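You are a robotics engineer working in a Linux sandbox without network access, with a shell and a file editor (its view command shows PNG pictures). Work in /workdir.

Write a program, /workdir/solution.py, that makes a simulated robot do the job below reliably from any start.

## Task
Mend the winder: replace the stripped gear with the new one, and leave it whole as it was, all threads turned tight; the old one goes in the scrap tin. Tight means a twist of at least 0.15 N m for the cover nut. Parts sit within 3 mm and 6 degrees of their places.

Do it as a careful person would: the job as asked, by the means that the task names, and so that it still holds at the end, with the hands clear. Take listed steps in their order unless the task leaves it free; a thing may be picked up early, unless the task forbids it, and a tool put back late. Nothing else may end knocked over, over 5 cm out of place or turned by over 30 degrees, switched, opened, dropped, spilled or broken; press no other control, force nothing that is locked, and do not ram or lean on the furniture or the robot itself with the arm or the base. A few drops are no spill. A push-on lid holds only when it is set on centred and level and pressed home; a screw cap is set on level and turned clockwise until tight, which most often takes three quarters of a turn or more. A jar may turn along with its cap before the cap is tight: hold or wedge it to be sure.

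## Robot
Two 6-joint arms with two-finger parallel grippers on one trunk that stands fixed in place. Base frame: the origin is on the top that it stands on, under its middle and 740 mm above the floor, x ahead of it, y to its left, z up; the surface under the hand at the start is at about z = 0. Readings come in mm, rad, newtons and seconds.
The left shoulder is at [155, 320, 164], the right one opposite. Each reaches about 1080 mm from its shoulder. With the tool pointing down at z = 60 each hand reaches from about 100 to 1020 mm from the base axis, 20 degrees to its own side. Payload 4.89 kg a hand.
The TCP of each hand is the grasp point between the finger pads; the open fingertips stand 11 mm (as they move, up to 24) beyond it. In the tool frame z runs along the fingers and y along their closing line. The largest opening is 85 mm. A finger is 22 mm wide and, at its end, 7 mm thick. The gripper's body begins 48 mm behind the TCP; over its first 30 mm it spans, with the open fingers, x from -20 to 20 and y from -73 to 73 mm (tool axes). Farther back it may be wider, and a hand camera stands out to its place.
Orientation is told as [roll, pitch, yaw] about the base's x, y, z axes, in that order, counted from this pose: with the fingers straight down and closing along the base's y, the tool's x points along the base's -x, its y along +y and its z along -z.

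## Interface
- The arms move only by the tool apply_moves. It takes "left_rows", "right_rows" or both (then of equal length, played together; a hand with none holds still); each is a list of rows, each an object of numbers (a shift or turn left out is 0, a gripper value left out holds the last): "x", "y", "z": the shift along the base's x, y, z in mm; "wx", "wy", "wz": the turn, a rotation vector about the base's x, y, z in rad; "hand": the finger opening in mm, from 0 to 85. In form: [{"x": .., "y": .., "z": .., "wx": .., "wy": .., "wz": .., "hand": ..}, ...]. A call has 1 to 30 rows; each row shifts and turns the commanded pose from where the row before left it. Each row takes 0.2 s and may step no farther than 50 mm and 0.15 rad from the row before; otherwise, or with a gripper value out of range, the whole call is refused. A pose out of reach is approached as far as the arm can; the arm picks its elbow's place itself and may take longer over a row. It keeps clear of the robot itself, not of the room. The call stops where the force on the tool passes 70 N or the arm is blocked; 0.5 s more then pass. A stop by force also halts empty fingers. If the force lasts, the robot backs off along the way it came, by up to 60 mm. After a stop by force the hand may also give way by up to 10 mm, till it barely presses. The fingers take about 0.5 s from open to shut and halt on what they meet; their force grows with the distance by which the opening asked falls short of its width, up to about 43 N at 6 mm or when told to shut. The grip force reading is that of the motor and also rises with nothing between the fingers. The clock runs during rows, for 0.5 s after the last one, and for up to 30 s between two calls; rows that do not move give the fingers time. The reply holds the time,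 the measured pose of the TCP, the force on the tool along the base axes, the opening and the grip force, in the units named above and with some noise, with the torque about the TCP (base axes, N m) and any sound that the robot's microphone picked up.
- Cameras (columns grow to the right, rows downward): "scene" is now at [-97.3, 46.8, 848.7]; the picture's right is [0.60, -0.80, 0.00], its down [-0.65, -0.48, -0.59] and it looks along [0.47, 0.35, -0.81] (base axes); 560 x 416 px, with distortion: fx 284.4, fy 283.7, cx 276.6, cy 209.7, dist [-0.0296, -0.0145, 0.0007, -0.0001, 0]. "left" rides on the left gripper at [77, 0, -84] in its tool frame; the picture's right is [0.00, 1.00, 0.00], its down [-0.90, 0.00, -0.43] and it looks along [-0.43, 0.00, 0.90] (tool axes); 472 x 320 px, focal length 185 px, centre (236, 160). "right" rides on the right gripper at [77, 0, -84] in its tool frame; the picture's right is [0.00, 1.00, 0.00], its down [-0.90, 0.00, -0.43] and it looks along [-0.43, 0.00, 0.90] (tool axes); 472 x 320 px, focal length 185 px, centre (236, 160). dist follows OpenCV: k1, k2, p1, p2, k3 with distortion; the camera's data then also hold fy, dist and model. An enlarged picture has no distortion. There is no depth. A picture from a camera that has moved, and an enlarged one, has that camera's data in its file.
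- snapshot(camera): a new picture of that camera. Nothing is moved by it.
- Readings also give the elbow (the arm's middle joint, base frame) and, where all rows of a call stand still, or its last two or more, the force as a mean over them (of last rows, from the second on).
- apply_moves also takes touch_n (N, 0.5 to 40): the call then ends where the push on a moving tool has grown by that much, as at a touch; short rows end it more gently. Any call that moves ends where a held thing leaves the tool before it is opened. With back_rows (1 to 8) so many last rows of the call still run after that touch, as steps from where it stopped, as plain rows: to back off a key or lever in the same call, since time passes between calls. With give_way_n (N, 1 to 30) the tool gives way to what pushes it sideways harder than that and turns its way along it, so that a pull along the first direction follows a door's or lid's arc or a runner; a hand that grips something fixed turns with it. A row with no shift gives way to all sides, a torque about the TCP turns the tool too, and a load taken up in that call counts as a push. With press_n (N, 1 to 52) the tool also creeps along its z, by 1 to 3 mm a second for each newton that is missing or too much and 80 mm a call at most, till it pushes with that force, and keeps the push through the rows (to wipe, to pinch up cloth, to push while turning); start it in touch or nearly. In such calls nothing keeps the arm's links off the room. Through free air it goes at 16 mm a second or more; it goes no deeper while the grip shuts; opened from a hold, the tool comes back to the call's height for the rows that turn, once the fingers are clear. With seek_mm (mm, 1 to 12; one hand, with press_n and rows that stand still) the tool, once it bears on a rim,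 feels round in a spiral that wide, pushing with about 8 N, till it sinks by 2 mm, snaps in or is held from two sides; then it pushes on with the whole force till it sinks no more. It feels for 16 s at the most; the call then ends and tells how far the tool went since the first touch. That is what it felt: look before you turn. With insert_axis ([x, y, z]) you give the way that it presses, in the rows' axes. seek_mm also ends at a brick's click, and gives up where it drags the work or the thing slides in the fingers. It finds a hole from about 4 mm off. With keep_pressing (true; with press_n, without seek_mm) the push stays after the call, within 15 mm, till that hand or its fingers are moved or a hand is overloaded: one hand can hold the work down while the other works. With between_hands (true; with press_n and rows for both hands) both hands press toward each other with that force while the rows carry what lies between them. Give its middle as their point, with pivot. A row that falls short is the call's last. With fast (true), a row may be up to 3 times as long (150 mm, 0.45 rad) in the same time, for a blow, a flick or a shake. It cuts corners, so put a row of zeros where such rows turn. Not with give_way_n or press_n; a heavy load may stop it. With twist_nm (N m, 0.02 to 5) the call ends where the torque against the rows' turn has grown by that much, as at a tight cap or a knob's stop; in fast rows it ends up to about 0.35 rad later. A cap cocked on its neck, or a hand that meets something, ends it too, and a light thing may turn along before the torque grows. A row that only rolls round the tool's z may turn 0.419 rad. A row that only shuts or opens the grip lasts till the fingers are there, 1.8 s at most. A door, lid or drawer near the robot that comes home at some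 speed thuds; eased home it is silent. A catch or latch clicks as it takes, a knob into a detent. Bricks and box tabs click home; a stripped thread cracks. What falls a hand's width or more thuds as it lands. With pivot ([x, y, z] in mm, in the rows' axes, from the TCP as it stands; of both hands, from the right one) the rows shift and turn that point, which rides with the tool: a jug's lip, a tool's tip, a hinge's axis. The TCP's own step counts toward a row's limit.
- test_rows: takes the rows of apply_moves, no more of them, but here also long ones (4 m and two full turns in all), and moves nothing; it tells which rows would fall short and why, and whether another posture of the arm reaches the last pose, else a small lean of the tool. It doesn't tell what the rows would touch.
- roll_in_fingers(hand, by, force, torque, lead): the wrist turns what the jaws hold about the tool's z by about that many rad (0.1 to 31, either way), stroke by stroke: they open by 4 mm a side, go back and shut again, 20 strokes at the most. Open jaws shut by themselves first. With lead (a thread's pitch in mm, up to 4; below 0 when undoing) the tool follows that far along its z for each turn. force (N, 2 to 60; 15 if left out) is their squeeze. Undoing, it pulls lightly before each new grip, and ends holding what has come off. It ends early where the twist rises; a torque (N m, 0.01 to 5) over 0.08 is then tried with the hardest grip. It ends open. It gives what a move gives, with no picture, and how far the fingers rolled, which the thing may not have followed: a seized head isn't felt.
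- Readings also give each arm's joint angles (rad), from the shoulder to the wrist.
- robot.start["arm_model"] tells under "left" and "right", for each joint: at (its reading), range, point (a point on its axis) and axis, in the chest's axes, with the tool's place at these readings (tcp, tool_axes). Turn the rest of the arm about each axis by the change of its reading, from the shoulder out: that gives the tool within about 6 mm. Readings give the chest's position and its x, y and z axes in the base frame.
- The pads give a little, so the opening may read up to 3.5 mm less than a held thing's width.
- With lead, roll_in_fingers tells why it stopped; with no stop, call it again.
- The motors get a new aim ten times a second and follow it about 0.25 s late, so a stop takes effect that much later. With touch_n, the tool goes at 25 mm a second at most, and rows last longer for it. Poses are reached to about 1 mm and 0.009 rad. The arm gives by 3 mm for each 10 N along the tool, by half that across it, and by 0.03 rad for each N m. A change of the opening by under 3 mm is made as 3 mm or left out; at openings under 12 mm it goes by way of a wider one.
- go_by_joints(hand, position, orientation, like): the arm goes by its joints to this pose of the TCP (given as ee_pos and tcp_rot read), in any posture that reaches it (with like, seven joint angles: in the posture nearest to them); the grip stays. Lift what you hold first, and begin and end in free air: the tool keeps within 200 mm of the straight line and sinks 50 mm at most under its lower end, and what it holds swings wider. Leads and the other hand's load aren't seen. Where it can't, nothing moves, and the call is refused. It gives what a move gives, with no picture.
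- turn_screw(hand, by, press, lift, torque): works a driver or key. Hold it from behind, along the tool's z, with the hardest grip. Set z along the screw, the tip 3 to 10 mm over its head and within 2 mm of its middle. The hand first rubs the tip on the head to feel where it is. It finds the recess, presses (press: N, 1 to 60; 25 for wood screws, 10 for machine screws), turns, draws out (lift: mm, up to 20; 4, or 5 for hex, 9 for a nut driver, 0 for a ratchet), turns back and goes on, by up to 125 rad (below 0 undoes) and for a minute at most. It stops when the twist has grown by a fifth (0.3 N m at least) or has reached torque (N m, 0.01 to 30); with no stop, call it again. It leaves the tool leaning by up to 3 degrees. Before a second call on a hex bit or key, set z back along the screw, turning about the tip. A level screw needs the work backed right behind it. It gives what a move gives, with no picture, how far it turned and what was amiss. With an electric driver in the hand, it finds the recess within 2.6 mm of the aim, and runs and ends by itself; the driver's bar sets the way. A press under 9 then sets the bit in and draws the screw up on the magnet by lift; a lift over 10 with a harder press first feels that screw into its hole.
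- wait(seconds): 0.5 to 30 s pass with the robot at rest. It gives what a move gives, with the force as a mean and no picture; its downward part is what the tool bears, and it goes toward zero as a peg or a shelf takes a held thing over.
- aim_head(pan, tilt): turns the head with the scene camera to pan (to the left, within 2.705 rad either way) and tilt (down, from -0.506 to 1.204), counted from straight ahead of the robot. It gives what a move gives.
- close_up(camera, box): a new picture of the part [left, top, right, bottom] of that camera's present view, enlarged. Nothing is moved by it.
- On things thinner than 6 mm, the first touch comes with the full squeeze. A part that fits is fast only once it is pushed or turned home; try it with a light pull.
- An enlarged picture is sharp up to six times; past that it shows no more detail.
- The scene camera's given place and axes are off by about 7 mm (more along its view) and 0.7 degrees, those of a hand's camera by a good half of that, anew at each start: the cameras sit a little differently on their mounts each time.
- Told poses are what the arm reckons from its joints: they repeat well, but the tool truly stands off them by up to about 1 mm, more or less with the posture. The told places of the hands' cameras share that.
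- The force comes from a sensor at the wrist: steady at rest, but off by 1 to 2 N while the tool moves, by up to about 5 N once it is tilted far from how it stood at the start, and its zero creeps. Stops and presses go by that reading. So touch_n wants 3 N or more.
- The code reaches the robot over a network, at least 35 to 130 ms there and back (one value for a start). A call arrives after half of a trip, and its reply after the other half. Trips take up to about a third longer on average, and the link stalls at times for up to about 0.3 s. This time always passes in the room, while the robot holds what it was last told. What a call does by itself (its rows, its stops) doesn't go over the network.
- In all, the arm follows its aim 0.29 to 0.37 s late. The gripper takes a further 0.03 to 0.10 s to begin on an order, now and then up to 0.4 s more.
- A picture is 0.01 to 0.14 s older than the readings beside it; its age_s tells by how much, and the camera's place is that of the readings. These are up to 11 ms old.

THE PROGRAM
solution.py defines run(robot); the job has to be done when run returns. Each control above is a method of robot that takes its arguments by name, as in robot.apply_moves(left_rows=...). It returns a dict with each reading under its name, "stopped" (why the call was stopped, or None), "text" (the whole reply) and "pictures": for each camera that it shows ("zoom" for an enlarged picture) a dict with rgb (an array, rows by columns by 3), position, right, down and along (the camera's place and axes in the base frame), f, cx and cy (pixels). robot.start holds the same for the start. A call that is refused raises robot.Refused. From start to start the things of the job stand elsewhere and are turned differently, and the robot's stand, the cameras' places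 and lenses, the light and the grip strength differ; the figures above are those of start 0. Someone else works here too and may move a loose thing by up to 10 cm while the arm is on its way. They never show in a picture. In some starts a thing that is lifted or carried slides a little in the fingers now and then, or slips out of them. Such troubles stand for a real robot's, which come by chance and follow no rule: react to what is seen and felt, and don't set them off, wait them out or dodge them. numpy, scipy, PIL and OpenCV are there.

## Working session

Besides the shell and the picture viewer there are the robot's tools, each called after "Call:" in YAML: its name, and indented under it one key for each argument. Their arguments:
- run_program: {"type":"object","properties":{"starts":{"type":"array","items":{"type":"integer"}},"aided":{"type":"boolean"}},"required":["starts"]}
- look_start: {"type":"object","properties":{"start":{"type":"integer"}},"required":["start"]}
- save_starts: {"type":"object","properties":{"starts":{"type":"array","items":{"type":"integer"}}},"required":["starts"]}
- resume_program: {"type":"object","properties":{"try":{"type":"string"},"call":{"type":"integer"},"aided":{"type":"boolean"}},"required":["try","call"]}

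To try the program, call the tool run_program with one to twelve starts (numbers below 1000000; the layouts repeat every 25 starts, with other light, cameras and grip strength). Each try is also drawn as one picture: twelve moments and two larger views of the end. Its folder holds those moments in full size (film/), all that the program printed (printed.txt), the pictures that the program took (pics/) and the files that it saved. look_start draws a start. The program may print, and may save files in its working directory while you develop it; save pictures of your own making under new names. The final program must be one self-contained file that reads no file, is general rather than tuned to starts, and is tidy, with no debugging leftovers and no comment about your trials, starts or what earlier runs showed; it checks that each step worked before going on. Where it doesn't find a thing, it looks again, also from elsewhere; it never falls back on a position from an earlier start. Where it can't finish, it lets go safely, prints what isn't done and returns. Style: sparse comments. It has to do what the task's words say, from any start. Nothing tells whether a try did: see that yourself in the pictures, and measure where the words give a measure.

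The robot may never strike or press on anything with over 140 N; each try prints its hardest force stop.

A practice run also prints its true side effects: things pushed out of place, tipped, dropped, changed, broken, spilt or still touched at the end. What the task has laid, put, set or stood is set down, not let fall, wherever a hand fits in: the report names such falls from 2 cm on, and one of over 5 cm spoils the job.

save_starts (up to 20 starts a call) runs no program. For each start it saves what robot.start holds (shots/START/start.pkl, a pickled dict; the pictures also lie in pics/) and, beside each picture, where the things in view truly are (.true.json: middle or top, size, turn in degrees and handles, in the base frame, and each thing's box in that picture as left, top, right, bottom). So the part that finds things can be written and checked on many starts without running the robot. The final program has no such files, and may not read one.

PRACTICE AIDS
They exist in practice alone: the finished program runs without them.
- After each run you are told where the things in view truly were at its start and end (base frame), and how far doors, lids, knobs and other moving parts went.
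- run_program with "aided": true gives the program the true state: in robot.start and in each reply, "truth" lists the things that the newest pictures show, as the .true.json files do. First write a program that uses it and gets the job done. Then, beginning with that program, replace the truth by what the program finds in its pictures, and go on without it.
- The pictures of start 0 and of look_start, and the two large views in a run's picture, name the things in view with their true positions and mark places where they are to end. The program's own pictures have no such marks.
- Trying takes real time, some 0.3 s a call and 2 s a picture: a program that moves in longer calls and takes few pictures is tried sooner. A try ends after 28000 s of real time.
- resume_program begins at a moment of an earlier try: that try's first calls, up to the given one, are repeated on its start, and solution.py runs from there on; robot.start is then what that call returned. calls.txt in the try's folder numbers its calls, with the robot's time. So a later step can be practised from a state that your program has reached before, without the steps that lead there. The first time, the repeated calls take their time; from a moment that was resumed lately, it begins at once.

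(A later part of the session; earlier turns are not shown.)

```bash
cd /workdir; wc -l dev/p*.py; ls runs | tail -30
```

```text
  252 dev/p1.py
  142 dev/p2.py
  161 dev/p3.py
  204 dev/p4.py
  431 dev/p5.py
   14 dev/pm.py
 1204 total
013_start33
013_start34
013_start35
013_start36
013_start37
013_start38
014_start0
014_start2
014_start21
014_start22
014_start24
014_start4
015_start0
015_start2
015_start21
015_start22
015_start24
015_start4
016_start25
016_start26
016_start27
016_start32
016_start33
016_start35
016_start38
016_start39
016_start44
016_start46
016_start47
016_start49
```

```bash
cd /workdir; cat dev/p1.py dev/p2.py
```

```text
"""Mends the ball winder: the left hand takes it apart and rebuilds it, the right one holds it down."""
import functools
import math
from collections import namedtuple

import cv2
import numpy as np
from scipy.spatial import ConvexHull, cKDTree
from scipy.spatial.transform import Rotation

UP = np.array([0.0, 0.0, 1.0])
DOWN = np.diag([-1.0, 1.0, -1.0])
QUARTER = math.pi / 2


# Frames

def turn(vector):
    return Rotation.from_rotvec(vector).as_matrix()


def pose(place=(0, 0, 0), axes=np.eye(3)):
    frame = np.eye(4)
    frame[:3, :3], frame[:3, 3] = axes, place
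    return frame


def flat(x, y, z=0.0, yaw=0.0):
    return pose((x, y, z), turn(UP * yaw))


def put(frame, points):
    return np.asarray(points, float) @ frame[:3, :3].T + frame[:3, 3]


def yaw_of(frame):
    return math.atan2(frame[1, 0] - frame[0, 1], frame[0, 0] + frame[1, 1])


def tilt_of(frame):
    return math.acos(min(1.0, max(-1.0, frame[2, 2])))


# Shapes: edges to look for, and convex blocks that hide things and must not be hit

TEAL, RED, AMBER = (-1, 0.3, 0.7), (1, -1, 0), (1, 0, -1)
LIGHT, DARK, WHITE = (0.3, 0.35, 0.35), (-0.33, -0.33, -0.33), (0, 0.2, 0.8)
Shape = namedtuple("Shape", "edges blocks")


def edges(points, normals, tint, drop, blur):
    """Rows of: point, outward normal, colour weights, wall height under the point (-1: skip the near side), blur."""
    n = len(points)
    return np.column_stack([points, normals, np.tile(tint, (n, 1)), np.full(n, drop), np.full(n, blur)])


def ring(radius, z, tint, at=(0, 0), drop=0.0, n=60, lobe=0.0, blur=0.0):
    a = np.arange(n) * 2 * np.pi / n
    r = radius + lobe * np.cos(10 * a)
    b = a + np.arctan(10 * lobe * np.sin(10 * a) / r)
    points = np.column_stack([at[0] + r * np.cos(a), at[1] + r * np.sin(a), np.full(n, z)])
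    return edges(points, np.column_stack([np.cos(b), np.sin(b), np.zeros(n)]), tint, drop, blur)


def line(a, b, z, normal, tint, drop=0.0, n=30):
    return edges(np.linspace((*a, z), (*b, z), n), np.tile([*normal, 0], (n, 1)), tint, drop, 0.0)


def rectangle(x, y0, y1, z, tint, drop=0.0, n=30, corner=4.0):
    ends = [line((corner - x, y), (x - corner, y), z, (0, out), tint, drop, n) for y, out in ((y0, -1), (y1, 1))]
    sides = [line((out * x, y0 + corner), (out * x, y1 - corner), z, (out, 0), tint, drop, n) for out in (-1, 1)]
    return np.vstack(ends + sides)


def brick(xs, ys, zs):
    return np.array([(x, y, z) for x in xs for y in ys for z in zs], float)


def drum(radius, z0, z1, at=(0, 0), top=None):
    return np.vstack([ring(radius, z0, DARK, at, n=16)[:, :3], ring(top or radius, z1, DARK, at, n=16)[:, :3]])


def shape(edge_sets, blocks):
    return Shape(np.vstack(edge_sets), blocks)


def fingertip(gap):
    """How far the fingertips stand beyond the TCP."""
    return math.sqrt(57.1 ** 2 - (gap / 2 - 4.9) ** 2) - 32.7


def finger_blocks(gap):
    g, t = gap / 2, fingertip(gap)
    links = [(11, [(g, t), (g + 7, t), (g + 7, t - 39), (g, t - 39)]),
             (8, [(g + 7, t - 10), (g + 12, t - 14), (g + 22, t - 44), (g + 22, t - 56), (g + 2, t - 56), (g + 2, t - 36)]),
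             (19.5, [(g + 1, t - 47), (g + 14, t - 45), (g + 14, t - 57), (19, -82), (7, -76)]),
             (12, [(g + 14, t - 43), (g + 27, t - 43), (g + 36, -70), (g + 30, -85), (25, -85)])]
    blocks = [np.array([(x, side * y, z) for x in (-w, w) for y, z in corners]) for w, corners in links for side in (-1, 1)]
    return blocks + [brick((-20, 20), (-36, 36), (-56, -90))]


PAD_FRAME = pose(axes=np.array([[0, 0, 1], [1, 0, 0], [0, 1, 0.0]]))


def pad_edges(gap):
    g, t = gap / 2 + 0.3, fingertip(gap) - 2.1
    return np.vstack([edge for s in (-1, 1) for edge in (
        line((s * (g + 1.5), t), (s * (g + 5.3), t), 11, (0, 1), DARK, n=6),
        line((s * g, t - 3), (s * g, t - 30), -11, (-s, 0), DARK, n=10),
        line((s * (g + 6.3), t - 2), (s * (g + 6.3), t - 10), 11, (s, 0), DARK, n=6))])


# Vision

MOUNT_SPREAD = np.array([0.012, 0.012, 0.012, 5, 5, 6])
TABLE_COLOUR = np.float32([150, 140, 115])


def camera_frame(picture):
    axes = np.column_stack([picture[k] for k in ("right", "down", "along")])
    return pose(picture["position"], Rotation.from_matrix(axes).as_matrix())


class View:
    """A picture with its camera; `roof` holds, for each pixel, the height under which things are hidden."""

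    def __init__(self, picture, mount, tool, gap, gain=1.0):
        self.rgb = picture["rgb"] * np.float32(gain)
        self.soft = cv2.GaussianBlur(self.rgb, (0, 0), 0.8)
        self.told = camera_frame(picture)
        self.f = np.array([picture["f"], picture.get("fy", picture["f"])])
        self.centre = np.array([picture["cx"], picture["cy"]]) - 0.5
        self.tool, self.gap = tool, gap
        self.remount(mount)

    def remount(self, mount):
        frame = self.told @ pose(mount[3:], turn(mount[:3]))
        self.place, self.axes = frame[:3, 3], frame[:3, :3]
        self.open = np.full(self.rgb.shape[:2], -99, np.float32)
        self.roof = self.open.copy()
        for block in finger_blocks(self.gap):
            self.paint(self.roof, put(self.tool, block), 999)

    @property
    def bare(self):
        """Mask of the pixels that look like the table."""
        ratio = np.log((self.soft + 4) / (TABLE_COLOUR + 4))
        return cv2.medianBlur(((np.ptp(ratio, axis=2) < 0.14) & (np.abs(ratio.mean(2) + 0.18) < 0.47)).astype(np.uint8), 3)

    def paint(self, canvas, points, value):
        if np.min((points - self.place) @ self.axes[:, 2]) > 1:
            corners = np.clip(self.project(points), -9000, 9000).round().astype(np.int32)
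            cv2.fillConvexPoly(canvas, cv2.convexHull(corners), float(value))

    def roof_with(self, blocks):
        roof = self.open.copy()
        for block in sorted(blocks, key=lambda b: b[:, 2].min()):
            self.paint(roof, block, block[:, 2].min())
        return np.maximum(roof, self.roof)

    def project(self, points):
        q = (points - self.place) @ self.axes
        return q[..., :2] / np.maximum(q[..., 2:], 1.0) * self.f + self.centre

    def hit(self, pixels, z):
        q = (np.asarray(pixels, float) - self.centre) / self.f
        ray = np.concatenate([q, np.ones_like(q[..., :1])], -1) @ self.axes.T
        return self.place + ray * (z - self.place[2]) / np.minimum(ray[..., 2:], -1e-3)


def sample(image, pixels, border=None):
    p = pixels.astype(np.float32)
    if border is None:
        return cv2.remap(image, p[..., 0], p[..., 1], cv2.INTER_LINEAR, borderMode=cv2.BORDER_REPLICATE)
    return cv2.remap(image, p[..., 0], p[..., 1], cv2.INTER_NEAREST, borderValue=border)


def outline(model, frame, view):
    """The edge points as this view sees them: world points, pixels, outward pixel normals, px per mm, usable."""
    points, normals, drop = put(frame, model[:, :3]), model[:, 3:6] @ frame[:3, :3].T, model[:, 9]
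    facing = np.sum((view.place - points) * normals, 1) > 0
    points = points - np.outer(facing * np.maximum(drop, 0), frame[:3, 2])
    uv = view.project(points)
    along = view.project(points + np.cross(frame[:3, 2], normals) * 0.2) - uv
    across = along[:, ::-1] * (1, -1) / (np.linalg.norm(along, axis=1, keepdims=True) + 1e-9)
    across *= np.sign(np.sum((view.project(points + normals * 0.2) - uv) * across, 1))[:, None]
    scale = view.f[0] / np.maximum((points - view.place) @ view.axes[:, 2], 1)
    return points, uv, across, scale, ~(facing & (drop < 0))


def match(model, frame, view, roof, reach):
    """Looks across each model edge for the picture's edge: points, slopes, misses (mm), weights, in sight, px per mm."""
    points, uv, across, scale, usable = outline(model, frame, view)
    blur = model[:, 10] * scale
    wide = blur > 0
    span = np.maximum(reach * scale, 2.0)
    step = np.maximum(np.maximum(span / 12, 0.5), blur / 4)
    offsets = step[:, None] * np.arange(-16, 17)
    probe = uv[:, None] + offsets[..., None] * across[:, None]
    side = (across[:, ::-1] * (-1, 1) * np.maximum(blur / 2, 0.5)[:, None])[:, None]
    colour = np.mean([sample(view.soft, probe + k * side) for k in (-2, -1, 0, 1, 2)], 0)
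    profile = np.einsum("nkc,nc->nk", colour, model[:, 6:9]).astype(np.float32)
    if wide.any():
        profile[wide] = cv2.GaussianBlur(profile[wide], (0, 1), 3)
    level = put(frame, model[:, :3])[:, 2:] - 1
    beside = uv[:, None] + ((2 + scale * 0.7 + blur)[:, None] * (-1, 0, 1))[..., None] * across[:, None]
    usable &= (sample(roof, beside, 999) < level).all(1)
    clear = sample(roof, probe, 999) < level
    fall, offsets = profile[:, :-2] - profile[:, 2:], offsets[:, 2:-2]
    peak = fall[:, 1:-1] >= np.maximum(fall[:, :-2], fall[:, 2:])
    peak &= (np.abs(offsets) <= span[:, None]) & clear[:, :-4] & clear[:, 4:]
    best = np.argmax(np.where(peak, fall[:, 1:-1] * (1 - 0.4 * (offsets / span[:, None]) ** 2), -1), 1)
    i = np.arange(len(uv))
    a, b, c = fall[i, best], fall[i, best + 1], fall[i, best + 2]
    shift = offsets[i, best] + step * np.clip(0.5 * (a - c) / np.minimum(a - 2 * b + c, -1e-6), -1, 1)
    strength = peak[i, best] * b / np.where(wide, 0.6, np.minimum(2 * step, 2.5))
    q = (points - view.place) @ view.axes
    slope = np.column_stack([across, -np.sum(across * q[:, :2], 1) / np.maximum(q[:, 2], 1)]) @ view.axes.T
    weight = usable * (strength > 2) * np.minimum(strength / 8, 1) * np.minimum(scale / 1.5, 1) ** 2 / (1 + model[:, 10])
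    return points, slope, shift / scale, weight, usable, scale


def fit(form, frame, views, spread, reaches, others=(), mount=None):
    """Moves the frame within `spread` (mm and rad, own axes), and the camera mount if given, till the edges agree.

    Returns the frame, the share of the edges in sight that were found, and the share that is in sight."""
    moved = np.zeros(12) if mount is None else np.r_[np.zeros(6), mount]
    prior = 1 / np.maximum(np.r_[spread, MOUNT_SPREAD * (mount is not None)], 1e-6) ** 2
    for reach in reaches:
        rows, blocks = [], [put(frame, block) for block in form.blocks] + list(others)
        for view in views:
            sights = [(form.edges, frame, view.roof_with(blocks), 1)]
            if mount is not None:
                sights.append((pad_edges(view.gap), view.tool @ PAD_FRAME, view.open, 0))
            for model, at, roof, own in sights:
                points, slope, miss, weight, usable, scale = match(model, at, view, roof, reach)
                of_frame = np.hstack([slope @ at[:3, :3], np.cross(points - at[:3, 3], slope) @ at[:3, :3]])
                of_camera = -np.hstack([np.cross(points - view.place, slope) @ view.axes, slope @ view.axes])
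                rows.append((np.hstack([of_frame * own, of_camera]), miss, weight, usable, scale))
        slopes, miss, weight, seen, scale = map(np.concatenate, zip(*rows))
        step = np.zeros(12)
        for width in (reach, reach / 2, reach / 3, reach / 4):
            w = weight / (1 + ((miss - slopes @ step) / width) ** 2) ** 2 / max(0.7, reach / 3) ** 2
            step = np.linalg.solve((slopes.T * w) @ slopes + np.diag(prior), (slopes.T * w) @ miss - prior * moved)
        moved += step
        frame = frame @ pose(step[:3], turn(step[3:6]))
        if mount is not None:
            mount[:] = moved[6:]
            for view in views:
                view.remount(mount)
    found = (weight > 0) & (np.abs(miss - slopes @ step) < np.maximum(0.6 * reaches[-1], 0.6 / scale))
    return frame, found.sum() / max(seen.sum(), 1), seen.mean()


def search(form, view, level, centre, radius, turning, others=(), count=4):
    """Upright frames at this height around `centre` where the picture has the most of the shape's edges."""
    size = np.linalg.norm(form.edges[:, :2], axis=1).max()
    cell = min(4.0, max(1.2, size / 22, radius / 130))
    n, pad = int(radius / cell), int(size / cell) + 2
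    steps = np.arange(-n - pad, n + pad + 1) * cell
    grid = np.stack(np.meshgrid(centre[0] + steps, centre[1] + steps, indexing="ij"), -1)
    model = form.edges[::max(1, len(form.edges) // 90)]
    layers, layer_of = np.unique(model[:, [2, 9, 6, 7, 8]], axis=0, return_inverse=True)
    roof, toward = view.roof_with(others), np.moveaxis(view.place[:2] - grid, 2, 0)
    px = cell * view.f[0] / max(np.linalg.norm(view.place - (*centre[:2], level)), 50)
    image = cv2.GaussianBlur(view.rgb, (0, 0), max(0.4, px / 2))
    by_table = 0.5 + 0.5 * np.float32(cv2.dilate(view.bare, np.ones((7, 7))))

    def normals(z, tint, side):
        uv = view.project(np.dstack([grid, np.full(grid.shape[:2], level + z)]))
        plan = cv2.GaussianBlur(sample(image, uv) @ np.float32(tint), (0, 0), 1.0)
        shown = cv2.erode((sample(roof, uv, 999) < level + z - 1).astype(np.uint8), np.ones((5, 5)))
        slope = -np.array(np.gradient(plan))
        return slope * shown * sample(by_table, uv) * (side * np.sum(slope * toward, 0) > 0) / (np.hypot(*slope) + 4)

    slopes = [normals(z, tint, -1) + (drop >= 0) * normals(z - drop, tint, 1) for z, drop, *tint in layers]
    best, best_yaw = np.full((2 * n + 1,) * 2, -1.0, np.float32), np.zeros((2 * n + 1,) * 2)
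    for yaw in np.arange(0, 2 * np.pi, 2.5 * cell / size) if turning else (0.0,):
        axes, score = turn(UP * yaw)[:2, :2], np.zeros_like(best)
        cells = np.round(model[:, :2] @ axes.T / cell).astype(int) + pad
        for (i, j), (nx, ny), layer in zip(cells, np.float32(model[:, 3:5] @ axes.T), layer_of.ravel()):
            window = slopes[layer][:, i:i + 2 * n + 1, j:j + 2 * n + 1]
            score += window[0] * nx + window[1] * ny
        best_yaw[score > best] = yaw
        best = np.maximum(best, score)
    best[np.hypot(*np.meshgrid(steps[pad:-pad], steps[pad:-pad])) > radius] = -1
    found = []
    for _ in range(count):
        i, j = np.unravel_index(np.argmax(best), best.shape)
        if best[i, j] < 0.12 * len(model):
            break
        found.append(flat(*grid[i + pad, j + pad], level, best_yaw[i, j]))
        cv2.circle(best, (int(j), int(i)), int(15 / cell), -1.0, -1)
    return found


# The parts; each has its origin at the middle of its underside, the winder and the cover on the gear's axis

PITCH, STUD_X = 1.25, 54.0
WINDER = shape(
    [rectangle(69.2, -149.2, 108.7, 16.3, TEAL, 16, 45), ring(55.8, 28.2, (0, -0.4, -0.6), (0, -80), 10, blur=1.3),
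     ring(2.8, 40.7, LIGHT, (0, -80), n=16), ring(8, 19.6, AMBER, n=40)],
    [brick((-69.5, 69.5), (-149.5, 109.5), (0, 17)), drum(55, 20, 30, (0, -80)), drum(9.5, 30, 40, (0, -80)),
     drum(9, 32, 72, (0, -122)), drum(3.3, 21, 40), drum(15, 20, 31, (0, 40)), drum(5, 31, 66, (0, 40)),
     np.vstack([drum(2, 18, 19, (0, 95)), drum(2, 100, 105, (0, 105))]), drum(9, 103, 111, (0, 113))]
    + [block for x in (-STUD_X, STUD_X) for block in (drum(8, 18, 43, (x, 0)), drum(4, 43, 57, (x, 0)))])
COVER = shape(
    [rectangle(67.8, -21.05, 55.75, 5, LIGHT), ring(4.6, 5, DARK, (-STUD_X, 0), n=20), ring(4.6, 5, DARK, (STUD_X, 0), n=20)],
    [brick((-68, 68), (-21, 56), (0, 5)), brick((-6, 6), (-18, 5), (5, 23))])
NUT = shape([ring(13.3, 17.8, DARK, n=80, lobe=0.46)], [drum(13.5, 0, 19)])
HELD_NUT = shape([ring(13.3, 17.8, DARK, drop=-1, n=80, lobe=0.46), ring(11.4, 20, DARK, n=80, lobe=0.46)], NUT.blocks)
CORE = shape([ring(27.7, 4.2, RED, drop=3), ring(14.9, 74.5, RED, drop=-1, n=30)], [drum(28, 0, 5), drum(18.5, 6, 76, top=14.5)])
NEW_GEAR, OLD_GEAR = (
    shape([ring(25, 10.2, tint, blur=1.8), ring(4.1, 22, DARK, n=30)], [drum(25, 0, 10), drum(9.4, 11.5, 22)])
    for tint in (WHITE, AMBER))
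TIN = shape(
    [rectangle(57, -47, 47, 25, DARK, 23, corner=14)],
    [brick((-57, 57), (-47, 47), (0, 4))] + [brick((s * 52, s * 57), (-47, 47), (3, 25)) for s in (-1, 1)]
    + [brick((-57, 57), (s * 42, s * 47), (3, 25)) for s in (-1, 1)])


def skin(blocks, spacing=6.0):
    """Points all over the surface of convex blocks."""
    points = []
    for block in blocks:
        for corners in block[ConvexHull(block).simplices]:
            n = math.ceil(np.linalg.norm(corners - np.roll(corners, 1, 0), axis=1).max() / spacing * 1.5)
            points.append(np.array([(i, j, n - i - j) for i in range(n + 1) for j in range(n + 1 - i)]) @ corners / n)
    points = np.vstack(points)
    return points[np.unique(np.round(points / spacing), axis=0, return_index=True)[1]]


class Part:
    """A thing, where it is (`local`, in the frame of what it is `on`), its seat on the winder and how it is gripped."""

    def __init__(self, name, form, seat=None, width=0.0, pinch=(0, 0, 0), entry=0.0, round_=True, held_form=None):
        self.name, self.form, self.held_form, self.round = name, form, held_form or form, round_
        self.seat, self.width, self.pinch, self.entry = seat, width, np.array(pinch, float), entry
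        self.points = skin(form.blocks, 5.0)
        self.height = self.points[:, 2].max()
        self.radius = np.linalg.norm(self.points[:, :2], axis=1).max()
        self.on, self.local, self.lost = None, None, False

    @property
    def frame(self):
        return self.local if self.on is None else self.on.frame @ self.local

    def place(self, frame, on=None):
        self.on, self.local = on, frame if on is None else np.linalg.inv(on.frame) @ frame

    @property
    def blocks(self):
        frame = self.frame
        return [put(frame, block) for block in self.form.blocks]


def moved(form, frame):
    model = form.edges.copy()
    model[:, :3], model[:, 3:6] = put(frame, model[:, :3]), model[:, 3:6] @ frame[:3, :3].T
    return Shape(model, [put(frame, block) for block in form.blocks])


def joined(base, parts):
    """One shape of a base and the parts on their seats."""
    forms = [base] + [moved(part.form, part.seat) for part in parts]
    return shape([form.edges for form in forms], [block for form in forms for block in form.blocks])


class Table:
    """Where the table was seen bare, and points on everything unknown that stands on it."""

    CELL = 5.0

    def __init__(self, views, known, centre, foot):
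        steps = np.arange(-520, 521, self.CELL)
        self.corner = centre + steps[0]
        grid = np.stack(np.meshgrid(centre[0] + steps, centre[1] + steps, 0.0, indexing="ij"), -1)[:, :, 0]
        bare, taken = np.zeros((2, *grid.shape[:2]), bool)
        for view in views:
            uv = view.project(grid)
            shown = sample(cv2.dilate(view.roof_with(known), np.ones((9, 9))), uv, 999) < -9
            shown &= np.linalg.norm(grid[..., :2] - view.place[:2], axis=2) < 1.8 * view.place[2]
            like = sample(view.bare, uv, 0) > 0
            bare |= shown & like
            taken |= shown & ~like
        self.room = cv2.distanceTransform(bare.astype(np.uint8), cv2.DIST_L2, 5) * self.CELL
        taken &= ~bare & (np.linalg.norm(grid[..., :2] - foot, axis=2) > 290) & (grid[..., 0] > foot[0] + 60)
        taken = cv2.morphologyEx(taken.astype(np.uint8), cv2.MORPH_OPEN, np.ones((5, 5)))
        grid[..., 2] = np.minimum(cv2.distanceTransform(taken, cv2.DIST_L2, 5) * self.CELL * 3, 275)
        self.points = grid[taken > 0]

    def room_at(self, xy):
        cell = np.clip(np.round((xy - self.corner) / self.CELL).astype(int), 0, len(self.room) - 1)
        return self.room[cell[..., 0], cell[..., 1]]
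```

```bash
cd /workdir; cat dev/p3.py dev/p4.py
```

```text
# The arms; a hand's frame is upright when its fingers point down, with the camera on its -x side

FLIP = pose(axes=DOWN)
STILL = {"z": 0.0}


class Snag(Exception):
    """A step did not work out."""


class Slip(Snag):
    """The held part left the fingers."""


def raised(frame, by):
    return pose(frame[:3, 3] + UP * by, frame[:3, :3])


def lean_of(frame):
    axis = np.cross(UP, frame[:3, 2])
    return axis * tilt_of(frame) / max(np.linalg.norm(axis), 1e-9)


def wrapped(angle):
    return (angle + math.pi) % (2 * math.pi) - math.pi


def apart(a, b):
    return np.linalg.norm(a[:3, 3] - b[:3, 3])


def row(a, b):
    spin = Rotation.from_matrix(b[:3, :3] @ a[:3, :3].T).as_rotvec()
    return dict(zip(("x", "y", "z", "wx", "wy", "wz"), map(float, np.r_[b[:3, 3] - a[:3, 3], spin])))


def rows_along(frames):
    return [row(a, b) for a, b in zip(frames, frames[1:])]


@functools.lru_cache(maxsize=None)
def hand_points(gap):
    body = [drum(42, -150, -75), drum(50, -290, -150), brick((30, 98), (-23, 23), (-125, -74))]
    return np.vstack([skin(finger_blocks(gap), 7.0), skin(body, 13.0)]) @ DOWN


class Arm:
    def __init__(self, robot, side):
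        self.robot, self.side, self.reply = robot, side, robot.start
        model = robot.start["arm_model"][side]
        self.foot = np.add(robot.start["chest position"], model["point"][0])[:2]
        self.offset = np.dot(np.subtract(model["tcp"], model["point"][0]), model["axis"][1])
        self.wrist_limit = model["range"][-1][1] - 0.12
        self.aim, self.load = self.frame, None

    def read(self, key):
        return np.array(self.reply[f"{self.side}_{key}"], float)

    @property
    def frame(self):
        return pose(self.read("ee_pos"), Rotation.from_euler("xyz", self.read("tcp_rot")).as_matrix())

    @property
    def gap(self):
        return float(self.read("finger_gap"))

    @property
    def wrist(self):
        return self.read("joint angles")[-1]

    def wrist_at(self, frame):
        """The wrist's reading at this pose, give or take whole turns."""
        def swing(at):
            x, y = at[:2, 3] - self.foot
            return math.atan2(y, x) - math.asin(np.clip(self.offset / math.hypot(x, y), -1, 1))
        return wrapped(self.wrist + yaw_of(frame) - yaw_of(self.frame) - swing(frame) + swing(self.frame))

    def between(self, a, b, step=48.0, angle=0.145):
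        """Poses after a up to b, turning the way round that the wrist allows."""
        spin = wrapped(yaw_of(b) - yaw_of(a))
        spin += 2 * math.pi * round((self.wrist_at(b) - self.wrist_at(a) - spin) / (2 * math.pi))
        lean, bend = lean_of(a), lean_of(b) - lean_of(a)
        n = max(1, math.ceil(apart(a, b) / step), math.ceil((abs(spin) + np.linalg.norm(bend)) / angle))
        return [pose(a[:3, 3] + t * (b - a)[:3, 3], turn(lean + t * bend) @ turn(UP * (yaw_of(a) + t * spin)))
                for t in np.arange(1, n + 1) / n]

    def path(self, stops, step=48.0, angle=0.145):
        frames = [self.aim]
        for stop in stops:
            if not np.allclose(stop, frames[-1], atol=1e-4):
                frames += self.between(frames[-1], stop, step, angle)
        return frames

    def can_reach(self, stops):
        rows = rows_along(self.path(stops, 150.0, 0.6))
        if any(abs(self.wrist_at(stop)) > self.wrist_limit + 0.04 for stop in stops) or len(rows) > 30:
            return False
        try:
            return "every row is in reach" in self.robot.test_rows(**{self.side + "_rows": rows or [STILL]})["text"]
        except self.robot.Refused:
            return False

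    def play(self, rows, free=True, **options):
        """Plays rows; tells whether they were stopped. `free` says that the hand touches nothing fixed."""
        for first in range(0, len(rows), 30):
            chunk = rows[first:first + 30]
            if self.follow(self.robot.apply_moves(**{self.side + "_rows": chunk}, **options), chunk, free):
                return True
        return False

    def follow(self, reply, rows, free):
        """Keeps track of the commanded pose, which the rows count from."""
        self.reply = reply
        for r in rows:
            shift, spin = [r.get(k, 0) for k in "xyz"], [r.get(k, 0) for k in ("wx", "wy", "wz")]
            self.aim = pose(self.aim[:3, 3] + shift, turn(spin) @ self.aim[:3, :3])
        error = np.array(list(row(self.aim, self.frame).values()))
        astray = free and (np.linalg.norm(error[:3]) > 3 or np.linalg.norm(error[3:]) > 0.03)
        share = 1.0 if reply["stopped"] or astray else 0.5 if free else 0.0
        self.aim = pose(self.aim[:3, 3] + share * error[:3], turn(share * error[3:]) @ self.aim[:3, :3])
        if self.load and (self.gap < self.load.width - 5 or "left the tool" in (reply["stopped"] or "")):
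            raise Slip(f"the {self.load.name} left the fingers")
        return bool(reply["stopped"])

    def move(self, stops, opening=None, step=48.0):
        rows = rows_along(self.path(stops, step)) + [STILL]
        if opening is not None:
            rows[0] = dict(rows[0], hand=opening)
        if self.play(rows) or apart(self.frame, stops[-1]) > 6:
            raise Snag(f"the {self.side} arm did not get where it was sent")

    def relax(self):
        """Takes the push off whatever the hand bears on."""
        self.play([row(self.aim, self.frame), STILL], free=False)

    def lift(self, by, step=25.0):
        self.move([raised(self.aim, by)], step=step)

    def settle(self, goal, within=0.9):
        """Takes up what is left of the way by the measured pose."""
        for _ in range(3):
            error = row(self.frame, goal)
            askew = np.linalg.norm([error[k] for k in ("wx", "wy", "wz")])
            if apart(self.frame, goal) > 8 or askew > 0.1:
                self.move([goal], step=25.0)
            elif askew > 0.014:
                self.play([error, STILL])
            elif math.hypot(error["x"], error["y"]) > within or abs(error["z"]) > 2:
                self.play([{k: error[k] for k in "xyz"}, STILL])
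            else:
                return

    def feel(self, rise, force=4.0, free=True):
        """Goes straight up or down till it meets something; tells whether it did."""
        n = math.ceil(abs(rise) / 4)
        return self.play([{"z": rise / n}] * n, free, touch_n=force)

    def grip(self, opening):
        self.play([{"hand": opening}], free=False)


# Looking and getting about

SAFE_HEIGHT = 340.0
LOOKOUTS = ((300, 200, 0.0), (260, 60, QUARTER), (340, 0, 0.0), (400, 420, 0.0), (330, 300, -QUARTER))
COARSE, FINE, CLOSE = (8, 6, 4, 3, 2, 1.5), (5, 3, 2, 1.3, 1.2), (1.8, 1.5, 1.2, 1.2)


class Bench:
    def __init__(self, robot):
        self.robot = robot
        self.hand, self.helper = Arm(robot, "left"), Arm(robot, "right")
        self.mount, self.gain, self.table = np.zeros(6), 1.0, None
        self.camera = View(robot.start["pictures"]["left"], self.mount, self.hand.frame @ FLIP, self.hand.gap)
        self.eye = np.linalg.inv(self.hand.frame) @ self.camera.told
        self.winder, self.tin = Part("winder", WINDER, round_=False), Part("scrap tin", TIN, round_=False)
        self.old = Part("stripped gear", OLD_GEAR, flat(0, 0, 20), 18.8, (0, 0, 13), 20)
        self.new = Part("new gear", NEW_GEAR, flat(0, 0, 20), 18.8, (0, 0, 13), 20)
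        self.cover = Part("cover", COVER, flat(0, 0, 43), 12.0, (0, -7, 9), 23, round_=False)
        self.nuts = [Part("nut", NUT, flat(x, 0, 48), 26.2, (0, 0, 4.5), 9, held_form=HELD_NUT) for x in (STUD_X, -STUD_X)]
        self.core = Part("core", CORE, flat(0, 40, 52), 33.1, (0, 0, 28), 14)
        self.parts = [self.winder, self.tin, self.old, self.new, self.cover, *self.nuts, self.core]

    def known(self, *but):
        return [part for part in self.parts if part.local is not None and not part.lost and part not in but]

    def look(self, part=None):
        """A picture from the left hand, enlarged on the part if one is given."""
        zoom = 1.0
        if part is not None:
            q = put(np.linalg.inv(self.hand.frame @ self.eye) @ part.frame, part.points)
            uv = q[:, :2] / np.maximum(q[:, 2:], 20) * self.camera.f + self.camera.centre
            size = np.array(self.camera.rgb.shape[1::-1], float)
            zoom = min(5.0, *(size / (np.ptp(uv, axis=0) + 34)))
        if zoom < 1.2:
            picture = self.robot.snapshot(camera="left")["pictures"]["left"]
        else:
            half = size / zoom / 2
            middle = np.clip((uv.min(0) + uv.max(0)) / 2, half + 0.01, size - half - 0.01)
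            picture = self.robot.close_up(camera="left", box=[*map(float, np.r_[middle - half, middle + half])])["pictures"]["zoom"]
        return View(picture, self.mount, camera_frame(picture) @ np.linalg.inv(self.eye) @ FLIP, self.hand.gap, self.gain)

    def setting(self, part):
        """The part's shape with what rides on it, and the blocks of everything else."""
        riders = [other for other in self.known() if other.on is part]
        blocks = part.form.blocks + [put(other.local, block) for other in riders for block in other.form.blocks]
        return Shape(part.form.edges, blocks), [block for other in self.known(part, *riders) for block in other.blocks]

    def spread(self, part, depth=0.0):
        return [8, 8, depth, depth / 500, depth / 500, 0.3 if part in self.nuts or not part.round else 0]

    def seated(self, part):
        return part.on is self.winder and np.linalg.norm((part.local - part.seat)[:2, 3]) < 3

    def sight(self, part, views=None):
        """Looks whether the part is about where it is thought to be, and corrects its place."""
        if self.seated(part) and not self.sight(self.winder):
            return False
        form, others = self.setting(part)
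        reaches = CLOSE if self.seated(part) and part not in self.nuts else FINE
        frame, share, seen = fit(form, part.frame, views or [self.look(part)], self.spread(part), reaches, others)
        if share < 0.55 or seen < 0.12:
            return False
        part.place(frame, part.on)
        return True

    def find(self, part, views, centre, radius, form=None, depth=0.0):
        """Searches pictures for the part standing on the table."""
        own, others = self.setting(part)
        form, best, best_mark = form or own, None, 0.5
        for view in views:
            for start in search(form, view, 0.0, centre, radius, not part.round, others):
                frame, share, seen = fit(form, start, [view], self.spread(part, depth), COARSE, others)
                around = view.project(put(frame, ring(part.radius + 14, 0, DARK)[None, :, :3]))
                shown = sample(view.roof_with(others), around, 999) < -9
                mark = share - 0.5 * np.sum(shown & (sample(view.bare, around, 0) == 0)) / max(shown.sum(), 1)
                if mark > best_mark and seen > 0.35:
                    best, best_mark = frame, mark
        if best is None:
            return False
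        part.place(flat(*best[:2, 3], 0, yaw_of(part.frame if part.round and part.local is not None else best)))
        part.lost = False
        return True

    def gauge(self, arm, opening, skip=None):
        """A function that tells how far the hand and its load are from everything else at a pose."""
        things = [put(part.frame, part.points) for part in self.known(skip, arm.load)]
        tree = cKDTree(np.vstack([self.table.points, *things]))
        points = hand_points(round(opening))
        if arm.load and arm.load is not skip:
            points = np.vstack([points, put(arm.load.local, arm.load.points)])

        def clearance(frame):
            world = put(frame, points)
            return min(tree.query(world, distance_upper_bound=20)[0].min(), 20, 4 * world[:, 2].min())
        return clearance

    def route(self, arm, goal, opening, then=()):
        """Stops of a low, clear way to the goal from which the arm can go on to `then`; None if there is none."""
        clearance, start = self.gauge(arm, opening), arm.aim
        ends = [(end, clearance(end)) for end in (start, goal)]

        def clear(frames):
            for at in frames:
                need = min(room + np.linalg.norm((at - end)[:2, 3]) / 2 + 30 * np.abs(at - end)[:3, :3].max() for end, room in ends)
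                if clearance(at) < min(need, 16) - 2:
                    return False
            return True

        if clear(arm.between(start, goal, 12)) and arm.can_reach([goal, *then]):
            return [goal]
        middle = (start + goal)[:2, 3] / 2 - arm.foot
        wide = arm.foot + middle * max(1.0, 340 / np.linalg.norm(middle))
        for detour, least in ((False, 0), (True, 0), (True, 170)):
            for z in np.arange(max(start[2, 3], goal[2, 3], least), SAFE_HEIGHT + 80, 12):
                up, over = raised(start, z - start[2, 3]), raised(goal, z - goal[2, 3])
                across = [up] + [pose((*wide, z), end[:3, :3]) for end in (start, goal) if detour] + [over]
                if clear(frame for a, b in zip(across, across[1:]) for frame in arm.between(a, b, 15)):
                    if min(map(clearance, arm.between(over, goal, 10))) > min(4, ends[1][1] - 1) and arm.can_reach([*across, goal, *then]):
                        return [*across, goal]
                    break
        return None

    def approach(self, goals, rise=0.0, opening=None, skip=None, arm=None):
        """Goes to `rise` above the best of the (cost, pose) goals that is clear and in reach; returns that pose."""
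        arm = arm or self.hand
        gap = arm.gap if opening is None else opening
        clearance, ranked = self.gauge(arm, gap, skip or arm.load), []
        for cost, goal in goals:
            room, out = clearance(goal), goal[:2, 3] - arm.foot
            cramped = max(0.0, (250 - np.linalg.norm(out)) / 200 - goal[:2, 2] @ out / np.linalg.norm(out))
            if room > 2 and abs(arm.wrist_at(goal)) < arm.wrist_limit:
                cost += 4 * tilt_of(goal) + 0.15 * abs(arm.wrist_at(goal) - arm.wrist) + max(0, 15 - room) / 3 + 8 * cramped
                ranked.append((cost, goal))
        for _, goal in sorted(ranked, key=lambda option: option[0])[:40]:
            stops = self.route(arm, raised(goal, rise), gap, [goal])
            if stops:
                arm.move(stops, opening)
                return goal
        raise Snag("no clear way was found")

    def look_down_on(self, point, height, yaw):
        """Brings the camera over a point, at this yaw or the nearest that can be had."""
        ahead = 77 - 0.14 * (height + 84 - point[2])
        self.approach([(abs(by) + more / 60, flat(*point[:2], height + more, yaw + by) @ flat(ahead, 0))
                       for by in np.arange(-3, 4) * 0.5 for more in (0, 60, 130)], opening=None if self.hand.load else 85)

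    def look_out(self, x, y, yaw):
        self.hand.move([raised(self.hand.aim, max(0, SAFE_HEIGHT - self.hand.aim[2, 3])), flat(x, y, SAFE_HEIGHT, yaw)],
                       None if self.hand.load else 85)
        return self.look()

    def rest_helper(self):
        aim = self.helper.aim
        self.helper.move([raised(aim, max(0, SAFE_HEIGHT - aim[2, 3])), flat(380, -340, SAFE_HEIGHT)])

    def survey(self):
        """Finds the winder, learns how the camera sits from three views of it, then finds the gear and the tin."""
        fitted = [self.cover, *self.nuts, self.core]
        whole = joined(WINDER, fitted)
        for lookout in LOOKOUTS:
            raw = self.look_out(*lookout).rgb / self.gain
            self.gain = TABLE_COLOUR / np.maximum(np.median(raw[10:170, 90:380].reshape(-1, 3), axis=0), 10)
            views = [self.look()]
            if self.find(self.winder, views, lookout, 300, whole, 6.0):
                break
        else:
            raise Snag("the winder was not found")
        for part in [self.old, *fitted]:
            part.on, part.local = self.winder, part.seat
        self.map_table(views)
        for yaw in (QUARTER, 0, -QUARTER):
            self.look_down_on(self.cover.frame[:3, 3], 190, yaw)
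            views += [self.look(), self.look(self.cover)]
        frame, share, _ = fit(whole, self.winder.frame, views, [20, 20, 0, 0, 0, 0.2], (12, *COARSE, 1.2, 1.2), mount=self.mount)
        if share < 0.7:
            self.mount[:] = 0
            raise Snag("the views of the winder did not agree")
        self.winder.place(frame)
        wide = views[:1] + views[1::2]
        for part in (self.new, self.tin):
            if not self.find(part, wide, frame[:2, 3], 420):
                self.locate(part)
        self.map_table(wide)

    def map_table(self, views):
        self.table = Table(views, [block for part in self.known() for block in part.blocks], self.winder.frame[:2, 3], self.hand.foot)

    def locate(self, part):
        """Finds a part that is not where it was: first from above its last place, then from the lookouts."""
        if part.local is not None:
            last = part.frame[:3, 3] * (1, 1, 0)
            for height, yaw, radius in ((170, yaw_of(self.hand.aim), 130), (240, QUARTER, 220), (240, -QUARTER, 220)):
                self.look_down_on(last, height + (part is self.winder) * 50, yaw)
                if part.on is self.winder and not part.lost:
                    if self.sight(part) or (self.find(self.winder, [self.look()], last, 200) and self.sight(part)):
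                        return
                if self.find(part, [self.look()], last, radius):
                    return
        for lookout in LOOKOUTS:
            if self.find(part, [self.look_out(*lookout)], lookout, 380):
                return
        raise Snag(f"the {part.name} was not found")
```

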